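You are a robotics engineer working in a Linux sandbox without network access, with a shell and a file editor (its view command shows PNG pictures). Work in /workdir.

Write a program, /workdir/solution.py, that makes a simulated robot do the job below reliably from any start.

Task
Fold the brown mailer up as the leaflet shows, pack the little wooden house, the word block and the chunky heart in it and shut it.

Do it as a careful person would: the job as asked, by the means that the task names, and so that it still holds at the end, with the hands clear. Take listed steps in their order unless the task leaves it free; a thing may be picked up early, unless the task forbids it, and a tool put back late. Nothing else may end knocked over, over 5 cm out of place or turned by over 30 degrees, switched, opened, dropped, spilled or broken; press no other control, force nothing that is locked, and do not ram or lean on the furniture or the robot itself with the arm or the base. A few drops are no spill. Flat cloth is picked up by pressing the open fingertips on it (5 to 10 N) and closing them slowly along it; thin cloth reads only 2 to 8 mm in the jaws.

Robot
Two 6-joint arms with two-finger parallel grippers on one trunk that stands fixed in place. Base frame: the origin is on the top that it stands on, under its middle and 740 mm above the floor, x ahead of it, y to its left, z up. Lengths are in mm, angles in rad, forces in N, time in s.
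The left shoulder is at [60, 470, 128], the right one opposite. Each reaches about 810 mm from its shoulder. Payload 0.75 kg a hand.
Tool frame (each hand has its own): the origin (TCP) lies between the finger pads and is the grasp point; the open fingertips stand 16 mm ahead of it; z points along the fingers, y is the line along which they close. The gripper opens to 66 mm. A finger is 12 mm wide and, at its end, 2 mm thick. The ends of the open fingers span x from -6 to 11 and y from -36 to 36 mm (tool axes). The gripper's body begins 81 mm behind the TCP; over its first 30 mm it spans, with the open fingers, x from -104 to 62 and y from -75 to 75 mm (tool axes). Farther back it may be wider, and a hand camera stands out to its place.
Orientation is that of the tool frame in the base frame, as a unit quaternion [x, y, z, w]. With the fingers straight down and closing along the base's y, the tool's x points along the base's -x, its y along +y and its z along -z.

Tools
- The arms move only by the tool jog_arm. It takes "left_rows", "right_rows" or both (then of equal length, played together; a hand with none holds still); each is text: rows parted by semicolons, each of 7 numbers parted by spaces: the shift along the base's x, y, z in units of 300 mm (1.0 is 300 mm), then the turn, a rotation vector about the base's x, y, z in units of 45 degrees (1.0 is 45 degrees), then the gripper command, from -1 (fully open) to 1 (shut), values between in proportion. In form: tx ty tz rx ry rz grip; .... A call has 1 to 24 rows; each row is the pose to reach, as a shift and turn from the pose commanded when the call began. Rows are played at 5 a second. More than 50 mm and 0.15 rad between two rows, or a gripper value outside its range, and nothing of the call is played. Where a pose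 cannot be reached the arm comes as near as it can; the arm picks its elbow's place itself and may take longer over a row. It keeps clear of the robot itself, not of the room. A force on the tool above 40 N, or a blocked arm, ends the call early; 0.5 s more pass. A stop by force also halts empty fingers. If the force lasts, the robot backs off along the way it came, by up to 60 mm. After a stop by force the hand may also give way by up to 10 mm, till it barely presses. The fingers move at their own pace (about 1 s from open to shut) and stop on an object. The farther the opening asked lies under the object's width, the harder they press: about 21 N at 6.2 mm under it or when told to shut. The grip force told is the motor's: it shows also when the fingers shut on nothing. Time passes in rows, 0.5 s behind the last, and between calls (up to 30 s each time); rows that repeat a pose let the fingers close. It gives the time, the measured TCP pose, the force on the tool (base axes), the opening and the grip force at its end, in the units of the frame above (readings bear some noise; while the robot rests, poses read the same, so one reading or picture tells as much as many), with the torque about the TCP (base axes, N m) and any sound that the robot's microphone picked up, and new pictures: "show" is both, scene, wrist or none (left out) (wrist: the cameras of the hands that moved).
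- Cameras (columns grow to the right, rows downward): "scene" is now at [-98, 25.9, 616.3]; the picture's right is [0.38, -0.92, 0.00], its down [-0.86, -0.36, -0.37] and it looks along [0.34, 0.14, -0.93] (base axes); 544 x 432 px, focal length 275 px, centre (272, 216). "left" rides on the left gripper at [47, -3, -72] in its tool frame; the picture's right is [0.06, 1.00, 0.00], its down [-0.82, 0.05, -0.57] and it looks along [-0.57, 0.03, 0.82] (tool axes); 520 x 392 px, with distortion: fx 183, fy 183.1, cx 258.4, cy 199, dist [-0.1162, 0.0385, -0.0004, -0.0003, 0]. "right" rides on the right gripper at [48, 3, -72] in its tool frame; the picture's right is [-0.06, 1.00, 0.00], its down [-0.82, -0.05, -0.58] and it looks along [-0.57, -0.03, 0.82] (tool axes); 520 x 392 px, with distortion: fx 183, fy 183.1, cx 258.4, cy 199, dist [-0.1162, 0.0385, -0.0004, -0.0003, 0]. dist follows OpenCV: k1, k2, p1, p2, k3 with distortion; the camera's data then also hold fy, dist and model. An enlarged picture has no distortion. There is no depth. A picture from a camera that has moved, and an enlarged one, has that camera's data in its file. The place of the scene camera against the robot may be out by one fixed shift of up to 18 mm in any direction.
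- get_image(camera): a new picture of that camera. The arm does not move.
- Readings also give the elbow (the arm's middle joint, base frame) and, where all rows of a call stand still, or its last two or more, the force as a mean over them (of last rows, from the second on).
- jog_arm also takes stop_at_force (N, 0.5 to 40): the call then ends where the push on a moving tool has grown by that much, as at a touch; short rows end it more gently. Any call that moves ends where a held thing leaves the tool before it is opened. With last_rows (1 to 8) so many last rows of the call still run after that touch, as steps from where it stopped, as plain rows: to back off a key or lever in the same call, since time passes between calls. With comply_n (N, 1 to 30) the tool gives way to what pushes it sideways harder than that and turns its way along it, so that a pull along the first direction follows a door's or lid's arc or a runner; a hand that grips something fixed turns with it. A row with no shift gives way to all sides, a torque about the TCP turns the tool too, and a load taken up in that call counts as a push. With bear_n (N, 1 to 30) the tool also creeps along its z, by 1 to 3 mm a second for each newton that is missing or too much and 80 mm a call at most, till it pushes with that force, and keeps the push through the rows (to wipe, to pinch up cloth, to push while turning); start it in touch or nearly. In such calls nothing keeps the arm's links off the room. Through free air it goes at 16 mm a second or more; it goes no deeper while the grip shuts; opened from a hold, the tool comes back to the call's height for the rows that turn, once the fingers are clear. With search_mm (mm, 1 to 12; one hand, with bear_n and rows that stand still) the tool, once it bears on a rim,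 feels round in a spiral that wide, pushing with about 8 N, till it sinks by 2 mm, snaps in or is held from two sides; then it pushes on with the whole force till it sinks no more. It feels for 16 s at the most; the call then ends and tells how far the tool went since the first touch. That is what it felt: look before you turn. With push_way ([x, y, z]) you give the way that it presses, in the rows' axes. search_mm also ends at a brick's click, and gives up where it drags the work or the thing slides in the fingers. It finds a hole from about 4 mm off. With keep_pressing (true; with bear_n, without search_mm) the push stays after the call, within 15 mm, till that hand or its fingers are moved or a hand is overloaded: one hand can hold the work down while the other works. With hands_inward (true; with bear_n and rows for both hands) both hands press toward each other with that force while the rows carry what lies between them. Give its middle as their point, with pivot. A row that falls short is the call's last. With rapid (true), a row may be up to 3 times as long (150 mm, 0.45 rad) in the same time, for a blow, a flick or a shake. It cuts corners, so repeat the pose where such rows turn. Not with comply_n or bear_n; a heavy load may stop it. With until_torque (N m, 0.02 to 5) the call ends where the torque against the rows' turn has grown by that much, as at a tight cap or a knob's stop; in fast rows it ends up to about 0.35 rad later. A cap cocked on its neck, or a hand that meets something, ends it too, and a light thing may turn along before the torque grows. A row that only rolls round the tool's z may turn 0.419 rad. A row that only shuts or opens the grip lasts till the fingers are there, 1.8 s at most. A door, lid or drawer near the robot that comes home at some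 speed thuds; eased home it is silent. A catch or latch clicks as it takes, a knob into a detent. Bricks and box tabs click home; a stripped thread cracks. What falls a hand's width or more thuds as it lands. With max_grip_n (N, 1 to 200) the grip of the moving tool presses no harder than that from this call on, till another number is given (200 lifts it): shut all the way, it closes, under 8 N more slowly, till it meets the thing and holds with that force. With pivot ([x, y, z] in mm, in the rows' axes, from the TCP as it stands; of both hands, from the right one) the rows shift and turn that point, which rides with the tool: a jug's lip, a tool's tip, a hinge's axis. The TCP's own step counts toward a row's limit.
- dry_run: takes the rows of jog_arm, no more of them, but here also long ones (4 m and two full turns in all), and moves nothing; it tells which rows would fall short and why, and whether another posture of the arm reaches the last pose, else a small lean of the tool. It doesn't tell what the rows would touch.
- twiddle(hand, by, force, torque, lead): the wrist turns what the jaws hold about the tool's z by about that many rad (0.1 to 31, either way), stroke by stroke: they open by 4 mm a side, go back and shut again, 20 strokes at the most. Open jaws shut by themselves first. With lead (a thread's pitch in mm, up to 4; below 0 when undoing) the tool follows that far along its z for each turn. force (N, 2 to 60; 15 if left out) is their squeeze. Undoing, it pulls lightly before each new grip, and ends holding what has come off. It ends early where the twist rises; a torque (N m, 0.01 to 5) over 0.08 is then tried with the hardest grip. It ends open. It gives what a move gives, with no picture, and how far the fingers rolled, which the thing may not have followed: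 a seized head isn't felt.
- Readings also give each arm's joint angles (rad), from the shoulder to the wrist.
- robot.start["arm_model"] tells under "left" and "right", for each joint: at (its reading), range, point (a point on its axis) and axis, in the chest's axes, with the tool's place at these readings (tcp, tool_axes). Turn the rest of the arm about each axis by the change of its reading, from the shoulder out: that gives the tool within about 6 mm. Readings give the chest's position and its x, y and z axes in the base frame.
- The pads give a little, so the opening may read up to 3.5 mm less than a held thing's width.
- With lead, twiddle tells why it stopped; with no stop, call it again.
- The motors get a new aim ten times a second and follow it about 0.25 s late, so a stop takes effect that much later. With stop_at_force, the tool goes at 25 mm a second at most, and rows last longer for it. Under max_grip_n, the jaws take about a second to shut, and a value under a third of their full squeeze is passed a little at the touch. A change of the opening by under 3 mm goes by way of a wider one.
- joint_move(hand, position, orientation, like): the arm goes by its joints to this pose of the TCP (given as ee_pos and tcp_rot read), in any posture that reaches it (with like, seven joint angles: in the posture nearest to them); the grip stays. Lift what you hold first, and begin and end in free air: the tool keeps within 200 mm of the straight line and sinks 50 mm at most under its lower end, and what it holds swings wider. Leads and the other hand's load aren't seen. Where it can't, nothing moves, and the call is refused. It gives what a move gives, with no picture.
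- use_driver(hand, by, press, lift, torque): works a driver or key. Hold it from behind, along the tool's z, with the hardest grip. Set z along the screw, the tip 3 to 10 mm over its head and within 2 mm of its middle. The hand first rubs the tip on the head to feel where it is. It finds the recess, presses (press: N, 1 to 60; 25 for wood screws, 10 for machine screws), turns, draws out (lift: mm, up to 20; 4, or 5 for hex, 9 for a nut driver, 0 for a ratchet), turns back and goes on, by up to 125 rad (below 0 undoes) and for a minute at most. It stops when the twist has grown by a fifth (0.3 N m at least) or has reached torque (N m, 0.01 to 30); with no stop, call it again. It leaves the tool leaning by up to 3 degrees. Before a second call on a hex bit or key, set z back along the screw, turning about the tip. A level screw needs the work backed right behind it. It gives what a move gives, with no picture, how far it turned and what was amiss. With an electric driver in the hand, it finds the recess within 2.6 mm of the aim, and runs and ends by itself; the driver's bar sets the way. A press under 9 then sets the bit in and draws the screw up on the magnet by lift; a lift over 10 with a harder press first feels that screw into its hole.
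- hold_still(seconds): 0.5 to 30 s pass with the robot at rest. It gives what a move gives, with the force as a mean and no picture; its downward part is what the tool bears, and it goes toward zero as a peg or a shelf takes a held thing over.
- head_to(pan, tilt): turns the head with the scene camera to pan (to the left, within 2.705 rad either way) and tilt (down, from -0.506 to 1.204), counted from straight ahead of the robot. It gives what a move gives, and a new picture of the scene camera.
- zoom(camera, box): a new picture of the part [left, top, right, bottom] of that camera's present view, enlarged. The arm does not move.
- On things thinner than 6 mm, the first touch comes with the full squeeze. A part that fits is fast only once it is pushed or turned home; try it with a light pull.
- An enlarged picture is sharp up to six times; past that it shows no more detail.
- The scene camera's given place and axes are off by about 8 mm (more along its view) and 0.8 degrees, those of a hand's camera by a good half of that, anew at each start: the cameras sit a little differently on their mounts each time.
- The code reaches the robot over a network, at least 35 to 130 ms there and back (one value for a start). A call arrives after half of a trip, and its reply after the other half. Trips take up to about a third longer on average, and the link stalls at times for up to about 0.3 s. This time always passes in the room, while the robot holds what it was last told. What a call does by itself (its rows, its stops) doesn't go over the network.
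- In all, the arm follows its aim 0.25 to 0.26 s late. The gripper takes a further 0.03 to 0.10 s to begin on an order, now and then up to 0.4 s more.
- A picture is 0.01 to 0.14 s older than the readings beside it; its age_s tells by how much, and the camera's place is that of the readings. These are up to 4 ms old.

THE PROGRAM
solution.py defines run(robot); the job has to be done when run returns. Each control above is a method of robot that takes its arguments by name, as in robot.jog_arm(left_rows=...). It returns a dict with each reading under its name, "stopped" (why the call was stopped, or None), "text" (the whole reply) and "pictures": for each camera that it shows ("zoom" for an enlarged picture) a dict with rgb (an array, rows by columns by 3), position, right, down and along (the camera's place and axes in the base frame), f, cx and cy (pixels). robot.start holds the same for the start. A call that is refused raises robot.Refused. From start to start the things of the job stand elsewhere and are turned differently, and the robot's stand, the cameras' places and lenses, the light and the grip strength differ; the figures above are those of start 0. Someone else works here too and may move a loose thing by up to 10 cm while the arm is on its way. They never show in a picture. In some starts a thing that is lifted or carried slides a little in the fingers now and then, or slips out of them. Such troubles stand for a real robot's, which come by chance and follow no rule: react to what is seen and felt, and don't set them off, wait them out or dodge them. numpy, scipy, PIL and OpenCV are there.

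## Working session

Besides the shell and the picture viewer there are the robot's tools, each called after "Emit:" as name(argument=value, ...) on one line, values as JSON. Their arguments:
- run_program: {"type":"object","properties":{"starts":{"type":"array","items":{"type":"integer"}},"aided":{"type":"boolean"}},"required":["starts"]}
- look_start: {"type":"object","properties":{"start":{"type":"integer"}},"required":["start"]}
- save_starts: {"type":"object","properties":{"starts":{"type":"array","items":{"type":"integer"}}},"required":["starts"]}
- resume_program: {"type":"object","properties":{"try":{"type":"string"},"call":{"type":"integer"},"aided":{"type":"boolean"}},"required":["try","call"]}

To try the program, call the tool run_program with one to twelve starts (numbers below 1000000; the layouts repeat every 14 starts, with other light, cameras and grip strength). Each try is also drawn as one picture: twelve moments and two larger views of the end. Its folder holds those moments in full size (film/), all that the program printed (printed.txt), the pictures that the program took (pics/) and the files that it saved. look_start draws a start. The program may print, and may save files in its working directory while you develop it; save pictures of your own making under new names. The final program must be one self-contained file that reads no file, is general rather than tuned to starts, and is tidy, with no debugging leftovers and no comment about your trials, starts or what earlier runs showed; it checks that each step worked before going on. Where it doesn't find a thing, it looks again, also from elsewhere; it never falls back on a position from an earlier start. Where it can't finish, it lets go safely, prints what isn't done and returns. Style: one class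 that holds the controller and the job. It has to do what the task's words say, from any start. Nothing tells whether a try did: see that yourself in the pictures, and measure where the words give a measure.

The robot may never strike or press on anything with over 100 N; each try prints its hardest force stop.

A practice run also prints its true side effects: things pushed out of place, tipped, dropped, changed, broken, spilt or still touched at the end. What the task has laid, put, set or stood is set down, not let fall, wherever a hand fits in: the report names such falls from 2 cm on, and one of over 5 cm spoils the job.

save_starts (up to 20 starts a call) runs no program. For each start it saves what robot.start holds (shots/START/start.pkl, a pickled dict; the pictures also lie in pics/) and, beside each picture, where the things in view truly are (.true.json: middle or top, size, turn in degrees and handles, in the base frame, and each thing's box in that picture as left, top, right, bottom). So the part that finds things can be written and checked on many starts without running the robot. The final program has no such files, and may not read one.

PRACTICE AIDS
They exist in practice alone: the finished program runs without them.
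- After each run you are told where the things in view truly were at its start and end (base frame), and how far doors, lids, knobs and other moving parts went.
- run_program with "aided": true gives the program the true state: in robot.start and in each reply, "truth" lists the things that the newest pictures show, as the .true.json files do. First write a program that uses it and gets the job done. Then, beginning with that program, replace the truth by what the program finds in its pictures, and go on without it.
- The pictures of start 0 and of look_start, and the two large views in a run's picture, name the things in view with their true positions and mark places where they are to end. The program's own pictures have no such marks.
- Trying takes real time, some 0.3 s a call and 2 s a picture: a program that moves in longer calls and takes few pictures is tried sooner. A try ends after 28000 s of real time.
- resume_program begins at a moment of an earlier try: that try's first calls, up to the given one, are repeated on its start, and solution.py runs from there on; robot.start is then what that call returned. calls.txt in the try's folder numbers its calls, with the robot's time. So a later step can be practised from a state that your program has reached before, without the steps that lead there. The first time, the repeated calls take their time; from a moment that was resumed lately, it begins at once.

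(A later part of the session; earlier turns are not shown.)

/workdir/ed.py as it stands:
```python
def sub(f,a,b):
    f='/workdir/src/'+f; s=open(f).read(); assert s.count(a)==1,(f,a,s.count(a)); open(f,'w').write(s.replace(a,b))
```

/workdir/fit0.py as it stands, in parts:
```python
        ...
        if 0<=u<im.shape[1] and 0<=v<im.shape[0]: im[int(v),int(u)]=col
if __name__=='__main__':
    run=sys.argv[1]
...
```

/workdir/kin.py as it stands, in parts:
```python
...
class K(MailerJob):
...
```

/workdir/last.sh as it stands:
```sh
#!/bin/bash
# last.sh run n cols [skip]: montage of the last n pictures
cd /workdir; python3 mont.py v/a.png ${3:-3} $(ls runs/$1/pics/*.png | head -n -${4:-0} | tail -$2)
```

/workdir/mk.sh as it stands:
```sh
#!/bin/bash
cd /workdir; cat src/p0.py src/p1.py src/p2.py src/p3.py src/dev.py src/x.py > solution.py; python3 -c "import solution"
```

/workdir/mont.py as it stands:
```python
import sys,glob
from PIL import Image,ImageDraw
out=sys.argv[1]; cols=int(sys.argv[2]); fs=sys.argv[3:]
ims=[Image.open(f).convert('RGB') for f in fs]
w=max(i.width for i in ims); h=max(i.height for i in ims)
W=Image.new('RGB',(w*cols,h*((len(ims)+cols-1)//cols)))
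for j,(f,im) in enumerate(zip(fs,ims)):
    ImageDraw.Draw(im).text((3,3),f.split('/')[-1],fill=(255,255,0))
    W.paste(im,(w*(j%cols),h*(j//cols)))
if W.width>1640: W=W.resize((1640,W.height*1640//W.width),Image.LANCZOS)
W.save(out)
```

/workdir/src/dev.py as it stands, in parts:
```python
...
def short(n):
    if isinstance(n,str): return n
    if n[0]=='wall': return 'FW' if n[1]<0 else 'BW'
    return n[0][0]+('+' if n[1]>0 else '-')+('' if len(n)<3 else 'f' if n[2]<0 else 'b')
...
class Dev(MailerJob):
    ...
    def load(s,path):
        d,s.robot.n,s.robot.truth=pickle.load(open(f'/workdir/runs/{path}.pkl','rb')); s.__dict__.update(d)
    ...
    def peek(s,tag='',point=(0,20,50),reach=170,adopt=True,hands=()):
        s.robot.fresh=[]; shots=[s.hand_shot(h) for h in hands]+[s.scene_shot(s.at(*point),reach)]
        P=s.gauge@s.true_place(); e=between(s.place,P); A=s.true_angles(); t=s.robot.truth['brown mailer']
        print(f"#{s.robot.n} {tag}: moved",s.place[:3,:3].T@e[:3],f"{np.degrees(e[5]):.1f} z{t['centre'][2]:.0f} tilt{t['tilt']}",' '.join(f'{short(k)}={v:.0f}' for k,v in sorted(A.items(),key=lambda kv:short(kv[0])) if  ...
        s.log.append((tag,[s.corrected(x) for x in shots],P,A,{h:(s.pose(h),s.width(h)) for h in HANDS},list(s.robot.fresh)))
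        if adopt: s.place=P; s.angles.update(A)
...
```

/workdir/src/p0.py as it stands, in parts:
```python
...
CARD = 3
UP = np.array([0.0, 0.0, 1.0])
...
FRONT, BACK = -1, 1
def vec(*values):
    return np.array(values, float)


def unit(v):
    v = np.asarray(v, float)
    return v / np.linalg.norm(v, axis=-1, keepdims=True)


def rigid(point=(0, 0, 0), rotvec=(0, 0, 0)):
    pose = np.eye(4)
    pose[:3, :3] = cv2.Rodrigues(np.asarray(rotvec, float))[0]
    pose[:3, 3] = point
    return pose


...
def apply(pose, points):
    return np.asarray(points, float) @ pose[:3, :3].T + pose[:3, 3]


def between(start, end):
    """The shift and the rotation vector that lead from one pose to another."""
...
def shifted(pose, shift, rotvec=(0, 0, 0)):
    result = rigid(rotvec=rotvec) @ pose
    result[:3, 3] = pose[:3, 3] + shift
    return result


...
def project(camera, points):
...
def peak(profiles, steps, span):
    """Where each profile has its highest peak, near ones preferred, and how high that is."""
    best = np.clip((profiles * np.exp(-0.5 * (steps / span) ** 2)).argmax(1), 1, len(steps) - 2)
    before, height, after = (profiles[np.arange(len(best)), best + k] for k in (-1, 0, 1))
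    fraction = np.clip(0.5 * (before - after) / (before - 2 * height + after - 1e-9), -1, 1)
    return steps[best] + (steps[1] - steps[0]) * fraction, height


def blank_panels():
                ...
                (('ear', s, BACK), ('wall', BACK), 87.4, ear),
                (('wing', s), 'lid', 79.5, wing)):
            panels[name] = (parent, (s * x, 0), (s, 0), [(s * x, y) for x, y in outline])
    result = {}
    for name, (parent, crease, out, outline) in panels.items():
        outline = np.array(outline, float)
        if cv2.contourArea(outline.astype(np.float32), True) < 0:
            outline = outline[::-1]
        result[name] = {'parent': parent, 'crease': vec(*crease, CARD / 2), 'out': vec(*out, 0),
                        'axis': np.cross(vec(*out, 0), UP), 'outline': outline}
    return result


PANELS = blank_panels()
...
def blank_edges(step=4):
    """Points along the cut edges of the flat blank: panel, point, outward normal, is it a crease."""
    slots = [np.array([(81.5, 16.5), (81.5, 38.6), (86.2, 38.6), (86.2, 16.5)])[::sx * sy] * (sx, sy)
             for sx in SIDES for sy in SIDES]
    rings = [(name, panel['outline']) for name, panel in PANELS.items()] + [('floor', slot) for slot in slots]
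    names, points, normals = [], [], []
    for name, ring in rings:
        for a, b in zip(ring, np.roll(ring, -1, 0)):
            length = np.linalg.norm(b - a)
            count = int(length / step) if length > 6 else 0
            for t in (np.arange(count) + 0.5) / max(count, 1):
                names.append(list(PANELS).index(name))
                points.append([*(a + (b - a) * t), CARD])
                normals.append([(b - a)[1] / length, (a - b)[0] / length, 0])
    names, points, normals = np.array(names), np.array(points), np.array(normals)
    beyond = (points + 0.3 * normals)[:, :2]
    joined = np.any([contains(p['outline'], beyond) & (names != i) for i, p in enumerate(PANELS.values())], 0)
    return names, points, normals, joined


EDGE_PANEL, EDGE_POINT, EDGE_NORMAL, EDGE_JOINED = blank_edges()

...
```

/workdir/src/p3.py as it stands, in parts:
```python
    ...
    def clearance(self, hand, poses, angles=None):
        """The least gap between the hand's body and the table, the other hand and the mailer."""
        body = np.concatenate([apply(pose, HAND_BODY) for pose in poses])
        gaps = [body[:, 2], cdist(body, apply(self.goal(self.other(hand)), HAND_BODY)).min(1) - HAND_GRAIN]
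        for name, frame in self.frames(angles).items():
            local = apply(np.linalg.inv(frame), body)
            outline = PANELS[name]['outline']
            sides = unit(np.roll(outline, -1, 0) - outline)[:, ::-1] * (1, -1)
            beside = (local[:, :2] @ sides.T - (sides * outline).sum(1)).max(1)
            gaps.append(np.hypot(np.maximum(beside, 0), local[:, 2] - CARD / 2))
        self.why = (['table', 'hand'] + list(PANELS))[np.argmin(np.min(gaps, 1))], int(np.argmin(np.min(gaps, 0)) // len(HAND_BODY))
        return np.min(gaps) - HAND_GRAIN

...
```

```bash
cd /workdir && cut -c1-200 runs/032_start2/printed.txt | head -60; ls runs/032_start2/pics
```

```text
    easiest right *0.2/27 0.2/-5:table@9
    easiest left *0.5/25 0.7/27
#111 tilted: moved [-2.7  2.8  0. ] -0.1 z28 tilt11 FW=76 o-=3 t-=5
#116 under: moved [-3.3  2.6  0. ] -0.2 z29 tilt11 FW=76 o-=3
#123 down: moved [-3.5  0.   0. ] 1.2 z18 tilt7 FW=77 e+b=4
    easiest left 1.3/3:e-f@0 1.4/-8:w-@0 1.3/-9:w-@0 1.4/-9:w-@0 *0.5/8:lid@0 0.5/-9:w-@0 0.4/-8:w-@0 1.8/-8:w-@0
#133 up: moved [-8.9 -2.6  0. ] -0.9 z2 tilt0 BW=102 FW=77 e+b=10 lid=-5
#142 rest: moved [-9.3 -2.   0. ] -1.0 z2 tilt0 e+b=10
== saved raised call 142 t 332.0
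    easiest left *0.5/23 0.5/23
    easiest right 0.8/23 0.8/23 *0.4/23 0.4/23
#154 behind: moved [-0.1  0.3  0. ] -0.1 z2 tilt0 BW=81 FW=77
#158 over: moved [ 0.2 -5.3  0. ] -2.3 z2 tilt0 BW=140 FW=77 e+b=-7 e-b=-7 w-=-5
#169 rest: moved [  3.3 -16.9   0. ] 4.0 z2 tilt0 w-=-4
== saved back call 169 t 421.9
    easiest left 0.9/11 0.9/-9:w-@0 0.9/-3:w-@0 0.9/-3:w-@0 *0.5/12 0.4/-9:lid@0
   >> 178 stopped in row 3 (left hand): the force on the tool passed its limit at 40 N (the readings are from after the stop); the commanded pose is now the measured one
   STOP 178 stopped in row 3 (left hand): the force on the tool passed its limit at 40 N (the readings are from after the stop); the commanded pose is now the measured one
    easiest right *0.4/45 9.0/33
#184 over: moved [94.9 53.8  0. ] -3.1 z2 tilt0 BW=69 FW=21 lid=89 tuck=-12 w-=2
#191 rest: moved [95.  53.8  0. ] -2.9 z2 tilt0 BW=72 FW=21 lid=81 tuck=-12
== saved walls call 191 t 489.1
    easiest left 0.5/-7:w-@0 *0.5/-5:lid@0 0.5/-6:w-@0 0.5/-6:w-@0 0.3/-8:lid@0 0.3/-8:lid@0 0.3/-10:lid@0 0.4/-10:lid@0
   >> 199 stopped in row 4 (left hand): the force on the tool passed its limit at 48 N (the readings are from after the stop); the commanded pose is now the measured one
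   STOP 199 stopped in row 4 (left hand): the force on the tool passed its limit at 48 N (the readings are from after the stop); the commanded pose is now the measured one
    easiest right 9.0/-7:w+@10 9.0/-8:tuck@9 *0.8/-10:tuck@10 9.0/-10:tuck@10
#208 half: moved [ 4.1 10.9  0. ] -4.2 z2 tilt1 BW=98 e+b=33 lid=114 o+=-2 t+=2 tuck=-32 w-=2
   >> 210 stopped in row 3 (right hand): the force on the tool passed its limit at 40 N (the readings are from after the stop); the commanded pose is now the measured one
   STOP 210 stopped in row 3 (right hand): the force on the tool passed its limit at 40 N (the readings are from after the stop); the commanded pose is now the measured one
#212 ear: moved [-1.5 10.7  0. ] -6.1 z2 tilt0 BW=94 e+b=34 lid=115 tuck=-26 w+=-4 w-=2
#225 rest: moved [-72.2  32.4   0. ] -18.1 z2 tilt0 BW=88 e+b=17 lid=82
    easiest right 8.6/-6:tuck@0 9.0/-5:lid@0 9.0/-10:w+@0 8.5/-10:w+@0 0.7/-10:w+@0 0.7/-10:w+@0 *0.7/-8:w+@0 9.0/-8:w+@0
   >> 229 stopped in row 1 (right hand): the force on the tool passed its limit at 40 N (the readings are from after the stop); the commanded pose is now the measured one
   STOP 229 stopped in row 1 (right hand): the force on the tool passed its limit at 40 N (the readings are from after the stop); the commanded pose is now the measured one
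    easiest left 9.0/-3:tuck@10 *0.4/-3:tuck@10 0.4/-6:tuck@10 9.0/3:tuck@10
#238 half: moved [-6.7  2.7  0. ] 1.9 z2 tilt0 BW=98 e+b=17 e-b=19 lid=114 tuck=-32
   >> 240 stopped in row 14 (right hand): the force on the tool passed its limit at 44 N (the readings are from after the stop); the commanded pose is now the measured one
   STOP 240 stopped in row 14 (right hand): the force on the tool passed its limit at 44 N (the readings are from after the stop); the commanded pose is now the measured on
#242 ear: moved [-5.2  3.5  0. ] 1.3 z2 tilt0 BW=96 e+b=16 e-b=27 lid=115 tuck=-27
#253 rest: moved [63.9 21.8  0. ] 14.1 z2 tilt0 BW=88 FW=19 e+b=16 lid=82 tuck=-16
== saved bears call 253 t 692.3
    easiest left 9.0/-30:table@1 9.0/-30:table@1 9.0/-27:table@1 9.0/-27:table@1 *9.0/-25:table@1 9.0/-25:table@1
Traceback (most recent call last):
  File "solution.py", line 911, in run
    try: experiment(j)
         ~~~~~~~~~~^^^
  File "solution.py", line 921, in experiment
    j.fold_front_ear('right'); j.peek('rest')
    ~~~~~~~~~~~~~~~~^^^^^^^^^
  File "solution.py", line 838, in fold_front_ear
    self.hold_front(helper, -side * 30, 84); self.peek('held', adopt=False)
    ~~~~~~~~~~~~~~~^^^^^^^^^^^^^^^^^^^^^^^^
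  File "solution.py", line 827, in hold_front
    grasp = self.easiest(hand, *(g + [upright @ g[1]] for g in grasps))
  File "solution.py", line 596, in easiest
    raise Failed(f'the {hand} hand cannot reach its work')
130_zoom.json
130_zoom.png
141_zoom.json
141_zoom.png
147_zoom.json
147_zoom.png
155_zoom.json
155_zoom.png
167_zoom.json
167_zoom.png
178_zoom.json
178_zoom.png
192_zoom.json
192_zoom.png
196_zoom.json
196_zoom.png
209_zoom.json
209_zoom.png
226_zoom.json
226_zoom.png
234_zoom.json
234_zoom.png
252_zoom.json
252_zoom.png
257_zoom.json
257_zoom.png
271_zoom.json
271_zoom.png
285_zoom.json
285_zoom.png
290_zoom.json
290_zoom.png
302_zoom.json
302_zoom.png
```

```bash
cd /workdir && ./last.sh 032_start2 9 3 8
```

```text
(no output)
```

View /workdir/v/a.png

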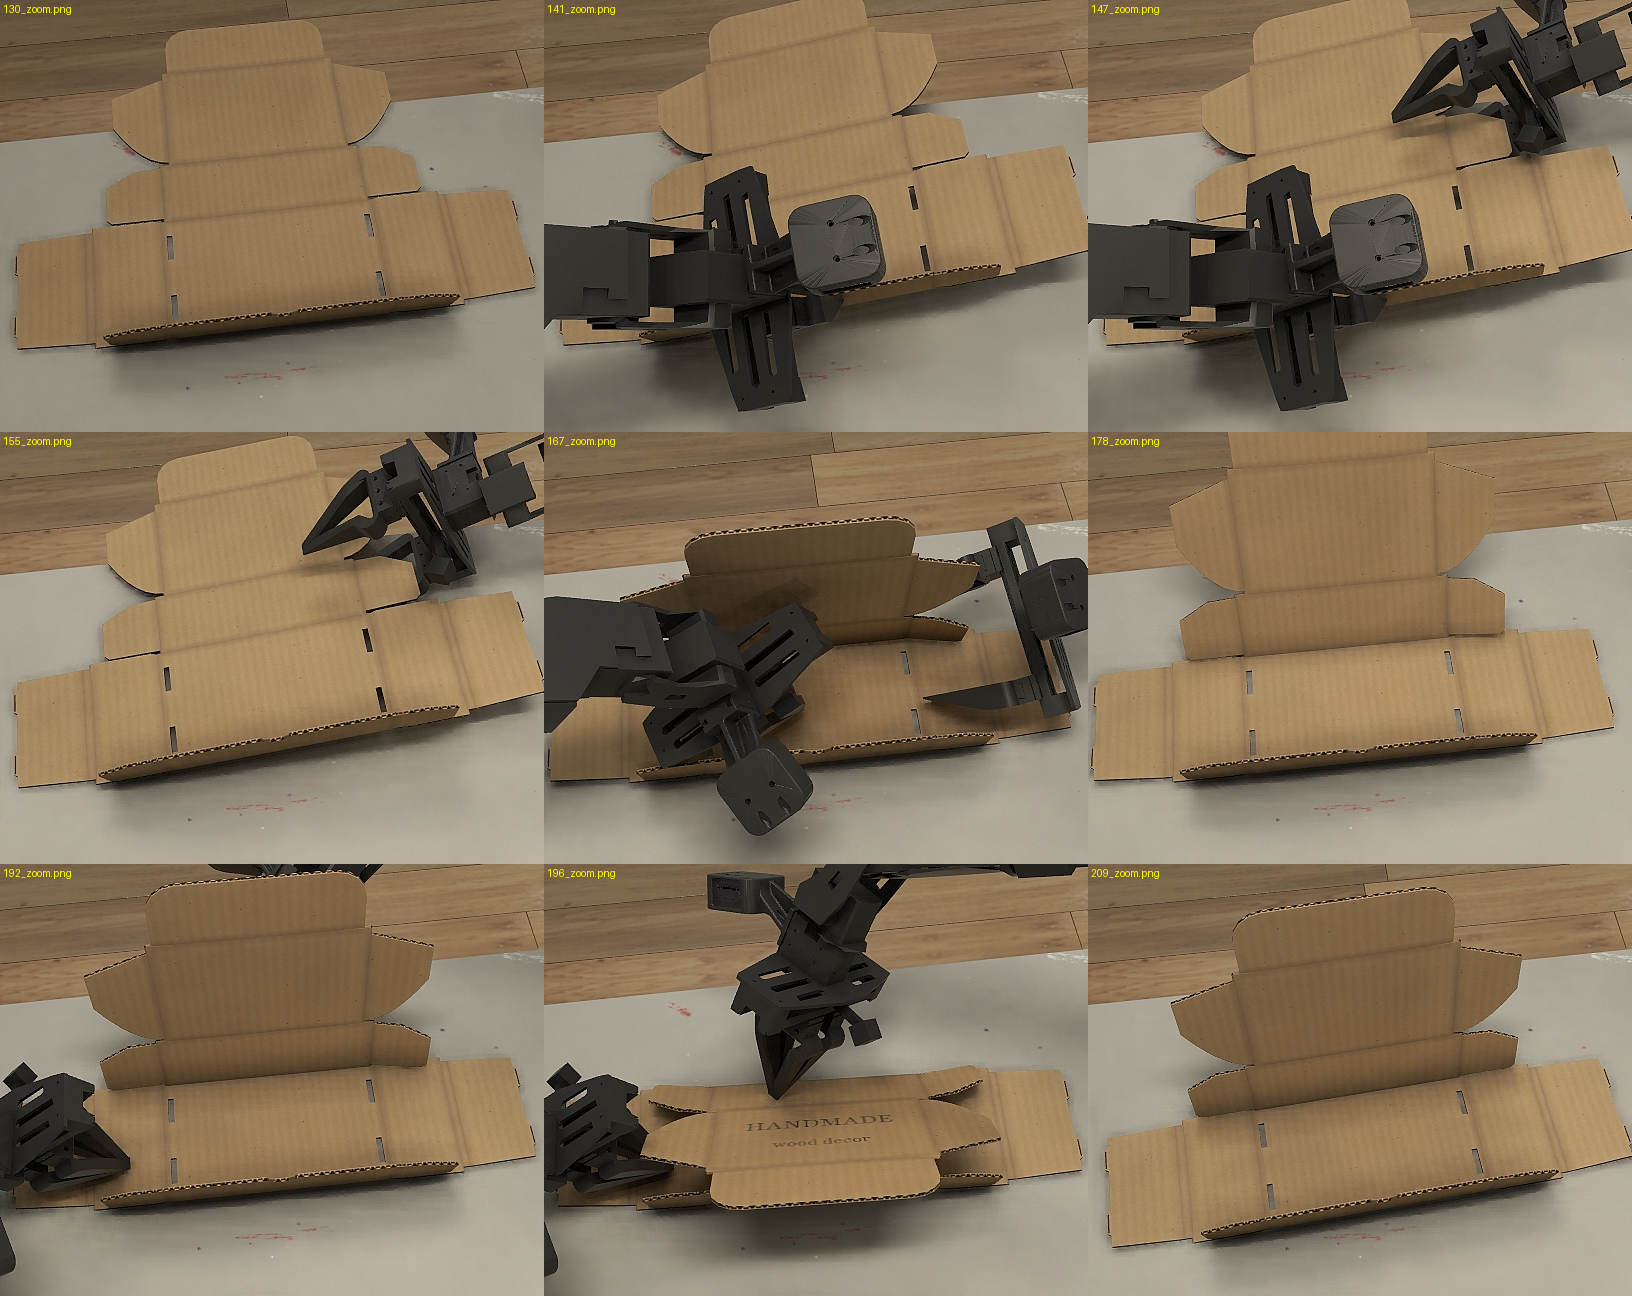

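```bash
cd /workdir && python3 mont.py v/a.png 3 runs/032_start2/pics/226_zoom.png runs/032_start2/pics/234_zoom.png runs/032_start2/pics/252_zoom.png; grep -A12 -- '^--- 17[5-9] ' runs/032_start2/replies.txt | cut -c1-260 | grep -v -e right_ -e chest | head -70
```

```text
--- 175 jog_arm {'left_rows': '0.00578 0.01339 -0.01312 0.02395 0.01011 0.00475 1.00000'}
clock: 439.4
left_ee_pos: [213.0, -21.1, 30.0]
left_tcp_rot: [0.955, 0.08, 0.014, 0.285]
left_ft_force: [-2.9, -2.0, 9.7]
left_wrist_torque: [-0.26, -0.16, 0.0]
left_width: 0.1
left_grip_force: 26.0
left_joint angles: [1.223, 0.396, 0.0, 1.838, 0.335, 0.358, -2.032]
left_elbow: [119.0, 309.8, 384.0]
--
--- 176 jog_arm {'left_rows': '-0.00143 0.00146 -0.00118 0.00357 0.00699 0.00141 1.00000'}
clock: 440.2
left_ee_pos: [212.0, -19.6, 29.1]
left_tcp_rot: [0.957, 0.079, 0.011, 0.28]
left_ft_force: [-3.9, -0.5, 10.1]
left_wrist_torque: [-0.25, -0.22, -0.02]
left_width: 0.1
left_grip_force: 25.5
left_joint angles: [1.223, 0.396, 0.0, 1.836, 0.33, 0.372, -2.028]
left_elbow: [119.0, 309.8, 384.0]
--
--- 177 jog_arm {'left_rows': '0.00010 0.00225 -0.01513 0.00109 0.00090 0.00231 1.00000;0.00136 0.00098 -0.02245 -0.00201 -0.00212 0.00215 1.00000;0.00152 0.00114 -0.03071 -0.00193 -0.00237 0.00249 1.00000;0.00167 0.00131 -0.03897 -0.00184 -0.00262 0.00283 1.0
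clock: 441.6
left_ee_pos: [213.8, -20.9, 27.9]
left_tcp_rot: [0.954, 0.082, 0.014, 0.288]
left_ft_force: [-4.3, 5.4, 21.2]
left_wrist_torque: [0.12, -0.04, -0.03]
left_width: 0.1
left_grip_force: 25.8
left_joint angles: [1.222, 0.398, 0.0, 1.845, 0.358, 0.344, -2.053]
left_elbow: [119.7, 308.4, 382.8]
--
--- 178 jog_arm {'left_rows': '-0.00561 0.00910 -0.00546 0.01594 0.00482 -0.00617 1.00000;-0.01114 0.01832 -0.01084 0.03194 0.00957 -0.01225 1.00000;-0.01660 0.02764 -0.01612 0.04802 0.01423 -0.01824 1.00000'}
clock: 443.3
left_ee_pos: [210.8, -15.6, 21.3]
left_tcp_rot: [0.959, 0.078, 0.01, 0.274]
left_ft_force: [-2.5, 4.1, 3.3]
left_wrist_torque: [-0.19, -0.08, 0.1]
left_width: 0.1
left_grip_force: 25.6
left_joint angles: [1.223, 0.405, 0.0, 1.85, 0.34, 0.365, -2.046]
left_elbow: [121.4, 308.8, 380.7]
--
--- 179 joint_move {'hand': 'right', 'position': [114.0619200453035, -93.42808882742577, 141.310295707614], 'like': [1.6989236201065105, -0.05493107008442952, 0.0, 2.056509465035739, 2.4695965237677724, -0.9559754134818257, -0.224819374461811], 'orientation': 
clock: 447.2
left_ee_pos: [210.9, -15.9, 21.6]
left_tcp_rot: [0.959, 0.077, 0.01, 0.273]
left_ft_force: [-1.3, -0.2, 0.1]
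left_wrist_torque: [-0.03, -0.06, 0.02]
left_width: 0.1
left_grip_force: 25.8
left_joint angles: [1.223, 0.405, 0.0, 1.848, 0.34, 0.367, -2.046]
left_elbow: [121.4, 308.8, 380.7]
```

View /workdir/v/a.png

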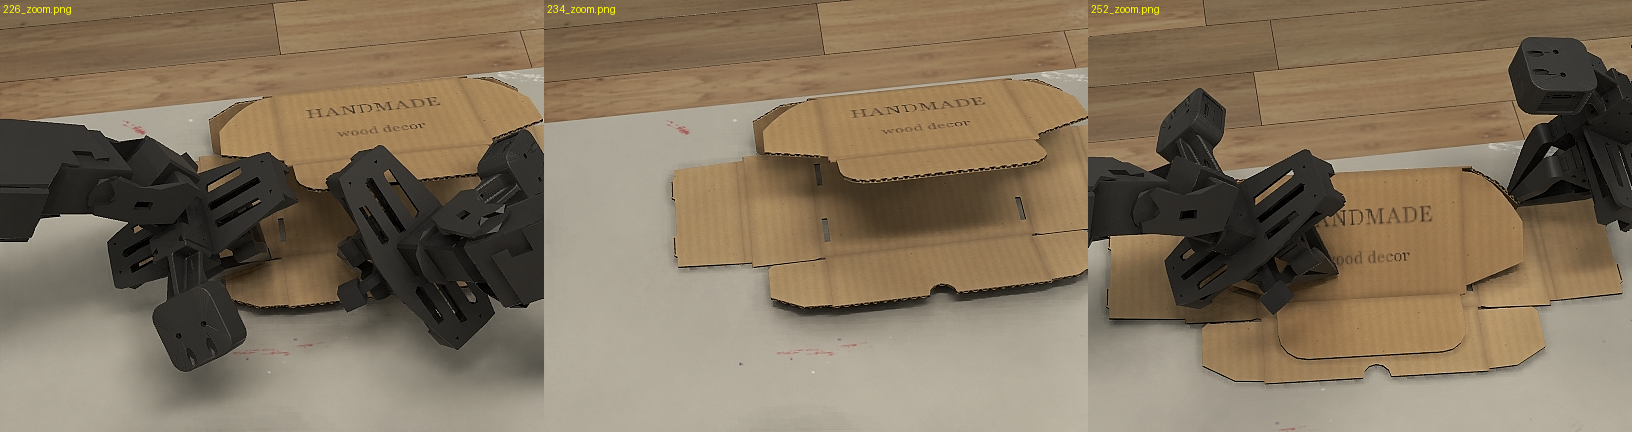

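```bash
cd /workdir
python3 - <<'EOF'
import cv2,numpy as np
a=cv2.imread('runs/032_start2/pics/209_zoom.png'); print(a.shape)
cv2.imwrite('v/a.png',cv2.resize(a,None,fx=2.5,fy=2.5,interpolation=cv2.INTER_CUBIC))
EOF
ls runs/*/log.pkl; python3 mont.py v/b.png 5 $(for i in 0 1 3 4 5 7 9 10 12 13; do ls shots/$i/pics/*scene.png; done); python3 -c "
import cv2; a=cv2.imread('/workdir/v/b.png'); cv2.imwrite('/workdir/v/b.png',cv2.resize(a,None,fx=.6,fy=.6,interpolation=cv2.INTER_AREA))"
```

```text
(432, 544, 3)
runs/015_start1/log.pkl
runs/015_start7/log.pkl
runs/019_start2/log.pkl
runs/021_start2/log.pkl
runs/022_start2/log.pkl
runs/023_start2/log.pkl
runs/024_start2/log.pkl
runs/025_start2/log.pkl
runs/026_start2/log.pkl
runs/027_start2/log.pkl
runs/028_start2/log.pkl
runs/029_start2/log.pkl
runs/030_start2/log.pkl
runs/031_start2/log.pkl
runs/032_start2/log.pkl
```

View /workdir/v/a.png

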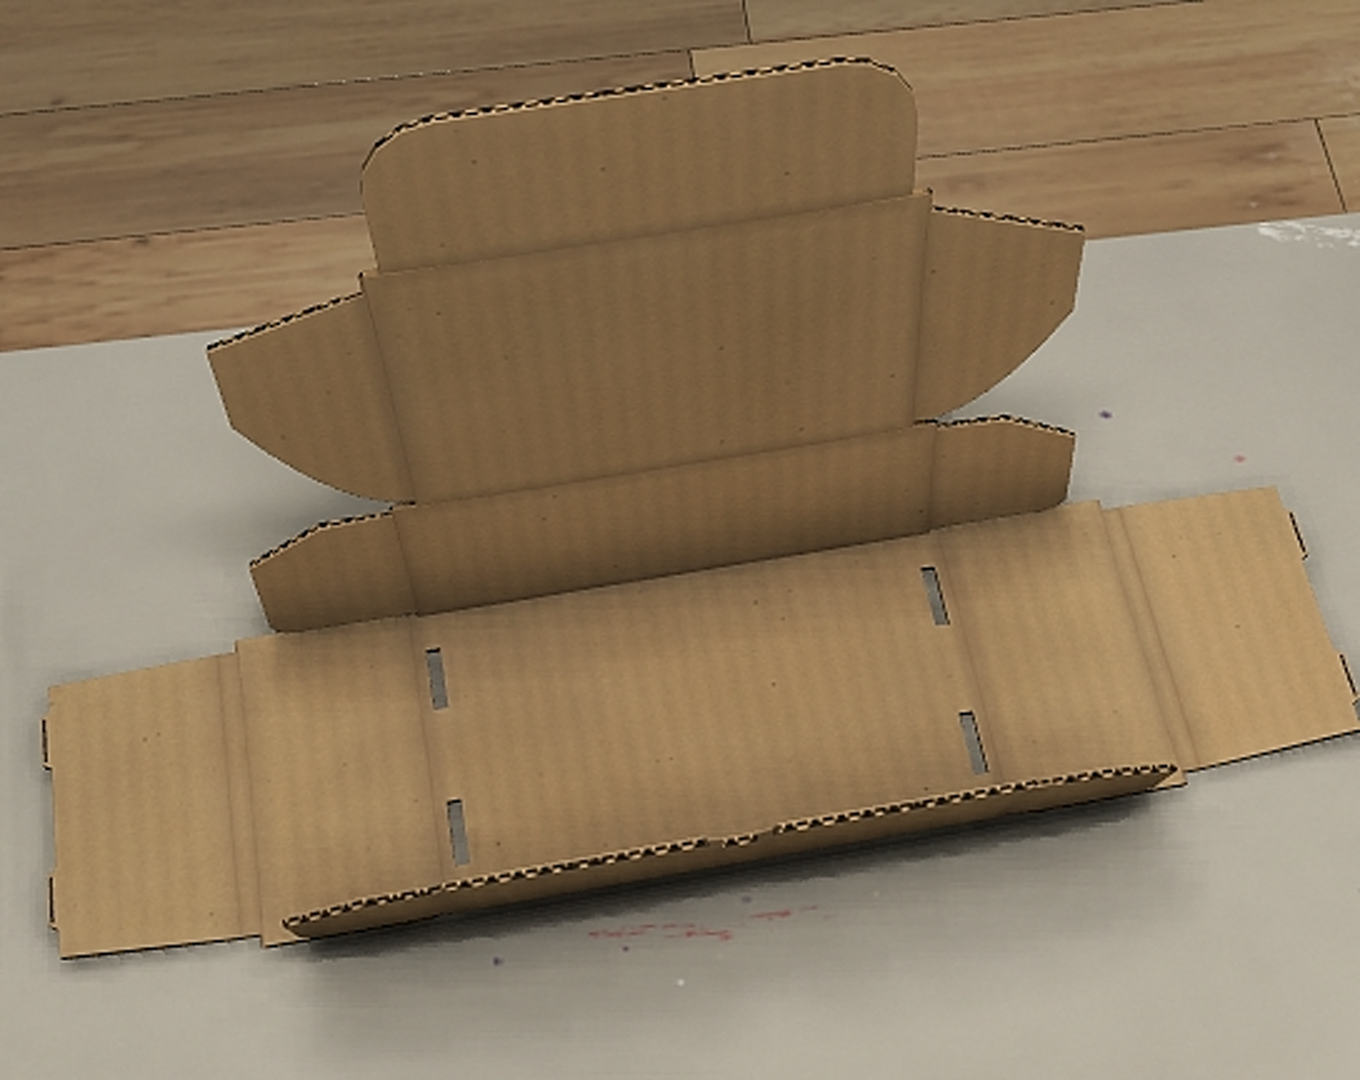

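View /workdir/v/b.png

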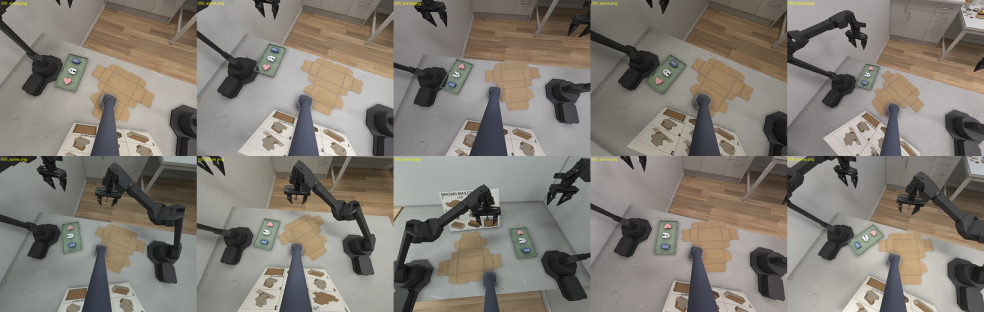

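```bash
cd /workdir && cat > src/p2b.py <<'EOF'

    # Following the mailer as it is folded

    @staticmethod
    def edge_maps(camera):
        """Per pixel: is it not a hand's, how much it looks like cut card, and the slopes of light and of hue."""
        rgb = np.log(camera['rgb'] + np.float32(8))
        light, warmth, box = rgb.mean(2), rgb[..., 0] - rgb[..., 2], np.ones((7, 7), np.uint8)
        hand = ((light < np.percentile(light, 70) - 0.65) & (warmth < np.percentile(warmth, 90) - 0.35)).astype(np.uint8)
        clear = 1 - cv2.dilate(cv2.morphologyEx(hand, cv2.MORPH_OPEN, box), box)
        clear[[0, -1]] = clear[:, [0, -1]] = 0
        flutes = gaussian_filter(np.clip((cv2.morphologyEx(light, cv2.MORPH_CLOSE, box) - light - 0.2) / 0.6, 0, 1), 1.2)
        slopes = [gaussian_filter(c, 1, order=order) for c in (light, 1.5 * warmth) for order in ((0, 1), (1, 0))]
        return np.dstack([clear, flutes, *slopes]).astype(np.float32)

    def edges_seen(self, camera, angles, place):
        """The edges in view: their panels, points on the blank, pixels, normals there, weights, and which show flutes."""
        frames = np.array(list(self.frames(angles, place).values()))
        back = np.linalg.inv(frames)
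        eye = back[:, :3, :3] @ camera['position'] + back[:, :3, 3]
        sight = unit(eye[EDGE_PANEL] - EDGE_POINT)
        cut = ~EDGE_JOINED & ((sight * EDGE_NORMAL).sum(1) > 0.3)
        flat = EDGE_POINT - np.outer(np.where(cut, 1, 1 - np.sign(sight[:, 2])), UP * CARD / 2)
        points, ahead = (np.einsum('nij,nj->ni', frames[EDGE_PANEL, :3, :3], p) + frames[EDGE_PANEL, :3, 3]
                         for p in (flat, flat + np.cross(UP, EDGE_NORMAL)))
        bend = np.array([abs({**self.angles, **angles}[name]) for name in PANELS])
        seen = ~EDGE_JOINED | (bend[EDGE_PANEL] > 30) & EDGE_CREASE
        for i, panel in enumerate(PANELS.values()):
            local = apply(back[i], points)
            share = (CARD / 2 - local[:, 2]) / (eye[i, 2] - local[:, 2])
            behind = np.flatnonzero((share > 0.004) & (share < 1) & (EDGE_PANEL != i))
            crossing = local[behind, :2] + share[behind, None] * (eye[i, :2] - local[behind, :2])
            seen[behind] &= (crossing @ panel['sides'].T - panel['limits']).max(1) > 1.2
        uv = project(camera, points[seen])
        tangent = project(camera, ahead[seen]) - uv
        weight = np.linalg.norm(tangent, axis=1) * np.where(EDGE_JOINED[seen], 0.4, 1)
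        return EDGE_PANEL[seen], flat[seen], uv, unit(tangent[:, ::-1] * (1, -1) + 1e-9), weight, cut[seen]

    @staticmethod
    def edge_strength(maps, uv, normal, cut, steps):
        """How clear the edges are at steps across them (1: clear), and whether the picture shows these places."""
        lines = (uv[:, None] + normal[:, None] * steps[:, None] - 0.5).astype(np.float32)
        values = [cv2.remap(part, lines[..., 0], lines[..., 1], cv2.INTER_LINEAR) for part in (maps[..., :2], maps[..., 2:])]
        across = (values[1].reshape(*lines.shape[:2], 2, 2) * normal[:, None, None]).sum(-1)
        step = np.linalg.norm(across, axis=-1) / 0.06
        return np.where(cut[:, None], values[0][..., 1] / 0.22, step), values[0][..., 0].min(1) > 0.9

    def evidence(self, camera, maps, angles, place, slack=1.0):
        """The length of the edges that the picture bears out, less a share for those that it does not."""
        _, _, uv, normal, weight, cut = self.edges_seen(camera, angles, place)
        strength, shown = self.edge_strength(maps, uv, normal, cut, vec(-slack, 0, slack))
        cells = np.c_[np.round(uv / 3), np.round(np.abs(normal[:, 0]) * 1.5)] @ (4096, 4, 1)
        _, cell, crowd = np.unique(cells, return_inverse=True, return_counts=True)
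        return (shown * weight * (np.minimum(strength.max(1), 1) / crowd[cell] ** 0.5 - 0.35)).sum()

    def refine(self, camera, maps, spans):
        """Fits the mailer's place and angles to the edges nearby. Tells the share of them that was found."""
        names = list(PANELS)[1:]
        for span in spans:
            panel, flat, uv, normal, weight, cut = self.edges_seen(camera, {}, self.place)
            steps = np.arange(-span - 0.5, span + 0.6, 0.5)
            strength, shown = self.edge_strength(maps, uv, normal, cut, steps)
            where, height = peak(strength, steps, span)
            found = shown & (height > 0.4) & (np.abs(where) < span)
            pixels, trust = uv + normal * where[:, None], np.sqrt(weight * np.clip(height, 0, 1)) * found

            def state(x):
                return {name: self.angles[name] + a for name, a in zip(names, x[3:])}, self.place @ rigid((*x[:2], 0), UP * x[2] / 100)

            def errors(x):
                frames = np.array(list(self.frames(*state(x)).values()))[panel]
                points = np.einsum('nij,nj->ni', frames[:, :3, :3], flat) + frames[:, :3, 3]
                return np.r_[((project(camera, points) - pixels) * normal).sum(1) * trust, x[:3] * 0.1, x[3:] * 0.6]

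            fit = least_squares(errors, np.zeros(3 + len(names)), loss='cauchy', f_scale=span / 4, max_nfev=6)
            angles, self.place = state(fit.x)
            self.angles.update(angles)
            self.lay_flat()
        return (weight * (found & (np.abs(where) < 1.2))).sum() / max((weight * shown).sum(), 200)

    def lay_flat(self):
        """No panel goes through the table."""
        for name, panel in list(PANELS.items())[1:]:
            while apply(self.frames()[name], np.insert(panel['outline'], 2, 0, 1))[:, 2].min() < -0.5 and self.angles[name] < 0:
                self.angles[name] = min(0, self.angles[name] + 1)

    def scan_crease(self, camera, maps, name, low, high):
        now = self.angles[name]
        choices = np.arange(low, high + 0.1, 1 if name in (('wall', BACK), 'lid') else 2.5)
        scores = [self.evidence(camera, maps, {name: a}, self.place, 1.5) - abs(a - now) * 0.03 for a in choices]
        self.angles[name] = float(choices[np.argmax(scores)])

    def scan_place(self, camera, maps, reach, swing):
        """Searches the table nearby for the mailer in the shape that it is thought to have."""
        grain = max(2, reach / 25)
        size = 2 * int(grain * 0.7) + 1
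        slopes = maps[..., 2:].reshape(*maps.shape[:2], 2, 2)
        ways = [vec(math.cos(a), math.sin(a)) for a in np.arange(8) * np.pi / 8]
        layers = [np.linalg.norm(slopes @ way, axis=-1) / 0.08 for way in ways] + [maps[..., 1] / 0.22]
        layers = np.array([(np.minimum(cv2.dilate(layer, np.ones((size, size))), 1) - 0.3) * (maps[..., 0] > 0.9) for layer in layers])
        panel, flat, _, _, weight, cut = (part[::2] for part in self.edges_seen(camera, {}, self.place))
        shifts = np.array([(x, y, 0) for x in np.arange(-reach, reach + 1, grain) for y in np.arange(-reach, reach + 1, grain)])
        best = []
        for yaw in np.arange(-swing, swing + 1e-6, grain / 170):
            place = self.place @ rigid(rotvec=UP * yaw)
            frames = np.array(list(self.frames({}, place).values()))[panel]
            points = np.einsum('nij,nj->ni', frames[:, :3, :3], flat) + frames[:, :3, 3]
            tangent = np.diff(project(camera, points), axis=0, append=0)
            layer = np.where(cut, 8, np.round(np.arctan2(-tangent[:, 0], tangent[:, 1]) * 8 / np.pi).astype(int) % 8)
            uv = np.clip(project(camera, points + shifts[:, None]), 0, vec(*maps.shape[1::-1]) - 1).astype(int)
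            scores = layers[layer, uv[..., 1], uv[..., 0]] @ weight
            best.append((scores.max(), shifted(place, shifts[scores.argmax()])))
        self.place = max(best, key=lambda choice: choice[0])[1]

    def track(self, camera, ranges, reach, swing):
        maps = self.edge_maps(camera)
        self.scan_place(camera, maps, reach, swing)
        for _ in range(2):
            for name in list(PANELS)[1:]:
                if name in ranges:
                    self.scan_crease(camera, maps, name, *ranges[name])
            share = self.refine(camera, maps, (4, 2.5, 2))
        return share
EOF
cat > e_.py <<'EOF'
from ed import sub
sub('p0.py',"""        result[name] = {'parent': parent, 'crease': vec(*crease, CARD / 2), 'out': vec(*out, 0),
                        'axis': np.cross(vec(*out, 0), UP), 'outline': outline}""","""        hull = cv2.convexHull(outline.astype(np.float32))[:, 0].astype(float)
        sides = unit(np.roll(hull, -1, 0) - hull)[:, ::-1] * (1, -1)
        result[name] = {'parent': parent, 'crease': vec(*crease, CARD / 2), 'out': vec(*out, 0), 'outline': outline,
                        'axis': np.cross(vec(*out, 0), UP), 'sides': sides, 'limits': (sides * hull).sum(1)}""")
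sub('p0.py',"""    return names, points, normals, joined


EDGE_PANEL, EDGE_POINT, EDGE_NORMAL, EDGE_JOINED = blank_edges()""","""    return names, points, normals, joined, (normals * np.array([p['out'] for p in PANELS.values()])[names]).sum(1) < -0.99


EDGE_PANEL, EDGE_POINT, EDGE_NORMAL, EDGE_JOINED, EDGE_CREASE = blank_edges()""")
sub('p3.py',"""        for name, frame in self.frames(angles).items():
            local = apply(np.linalg.inv(frame), body)
            outline = PANELS[name]['outline']
            sides = unit(np.roll(outline, -1, 0) - outline)[:, ::-1] * (1, -1)
            beside = (local[:, :2] @ sides.T - (sides * outline).sum(1)).max(1)""","""        for name, frame in self.frames(angles).items():
            local = apply(np.linalg.inv(frame), body)
            beside = (local[:, :2] @ PANELS[name]['sides'].T - PANELS[name]['limits']).max(1)""")
EOF
python3 e_.py; sed -i 's#src/p2.py src/p3.py#src/p2.py src/p2b.py src/p3.py#' mk.sh; ./mk.sh
cat > trk.py <<'EOF'
import sys,time,pickle
from kin import *
def draw(j,cam,text=''):
    im=cv2.resize(cam['rgb'][...,::-1].copy(),None,fx=1.5,fy=1.5,interpolation=cv2.INTER_CUBIC)
    _,_,uv,_,_,cut=j.edges_seen(cam,{},j.place)
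    for p,c in zip(uv,cut): cv2.circle(im,tuple((p*1.5*16-8).astype(int)),14,(0,255,0) if c else (255,0,255),-1,cv2.LINE_AA,4)
    cv2.putText(im,text,(5,20),0,.6,(0,255,255),2); return im
def grid(ims,cols,out='v/a.png'):
    ims=ims+[ims[0]*0]*(-len(ims)%cols); cv2.imwrite(out,np.vstack([np.hstack(ims[i:i+cols]) for i in range(0,len(ims),cols)]))
def fmt(A): return ' '.join(f'{short(k)}={v:.0f}' for k,v in sorted(A.items(),key=lambda kv:short(kv[0])) if abs(v)>2.5)
if __name__=='__main__':
    L=pickle.load(open(f'runs/{sys.argv[1]}/log.pkl','rb')); j=K(); ims=[]; rng=np.random.default_rng(0); known={('wall',-1):77}
    for i,(tag,cams,P,A,*_) in enumerate(L):
        known.update(A)
        if len(sys.argv)>2 and str(i) not in sys.argv[2].split(','): continue
        j.angles={n:0. for n in PANELS}; j.angles.update({k:v+rng.normal()*5*(abs(v)>10) for k,v in known.items()})
        j.place=P@rigid((*rng.normal(size=2)*6,0),UP*rng.normal()*.04)
        t=time.time(); r={n:(a-35,a+35) for n,a in j.angles.items() if abs(a)>8 or n==('wall',1)}
        s=j.track(cams[-1],r,20,.12); e=between(P,j.place)
        print(i,tag,f'{s:.2f} {time.time()-t:.1f}s',e[:2],f'{np.degrees(e[5]):.1f}','|',fmt(j.angles),'| err',' '.join(f'{short(k)}={j.angles[k]-v:.0f}' for k,v in A.items() if abs(j.angles[k]-v)>2))
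        ims.append(draw(j,cams[-1],f'{i} {tag}'))
    grid(ims,2)
EOF
python3 trk.py 032_start2 4,5,6,7,8,10,13,16
```

```text
4 rest 0.73 2.4s [ 0.2 -0. ] 0.1 | BW=119 FW=75 e+b=4 e-b=-3 w+=4 | err i+=2 e+b=-6 e-b=-4 w+=2
5 behind 0.92 1.9s [ 0.2 -0.4] -0.1 | BW=81 FW=75 e+b=11 e-b=3 w-=3 | err w-=2
6 over 0.94 1.8s [-0.3 -0.3] 0.1 | BW=140 FW=76 e+b=-7 e-b=-7 w-=-5 | err 
7 rest 0.72 2.2s [-0.9 -0.6] 0.3 | BW=119 FW=76 e-b=-5 | err w-=3
8 over 0.88 2.7s [-0.4  0.1] -0.2 | BW=70 FW=20 e+b=-7 lid=88 o+=4 tuck=-13 | err 
10 half 0.95 3.4s [-0.1  0.3] 0.1 | BW=97 e+b=37 lid=112 tuck=-28 | err o+=2 t+=-3 e+b=4 lid=-2 tuck=4
13 half 0.94 4.1s [-0.6 -0.1] -0.2 | BW=98 e+b=14 e-b=17 lid=112 tuck=-31 | err e+b=-3
```

```bash
cd /workdir && sed -i "s/        known.update(A)/        known.update(A)\n        if tag=='rest' and ('wall',1) not in A: known[('wall',1)]=65/" trk.py && python3 trk.py 032_start2 4,7,9,12
```

```text
4 rest 0.91 3.1s [ 0.1 -0. ] 0.1 | BW=56 FW=76 e+b=8 w+=4 w-=4 | err e+b=-2 w-=3 w+=3
7 rest 0.90 3.3s [-0.1 -0.6] 0.3 | BW=81 FW=76 w+=3 w-=-4 | err 
9 rest 0.94 3.0s [-0.2  0.4] -0.3 | BW=73 FW=20 lid=81 o+=4 tuck=-13 | err o+=4
12 rest 0.85 3.8s [ 0.1 -0.1] -0.3 | BW=89 FW=14 e+b=18 lid=82 tuck=-18 | err 
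```

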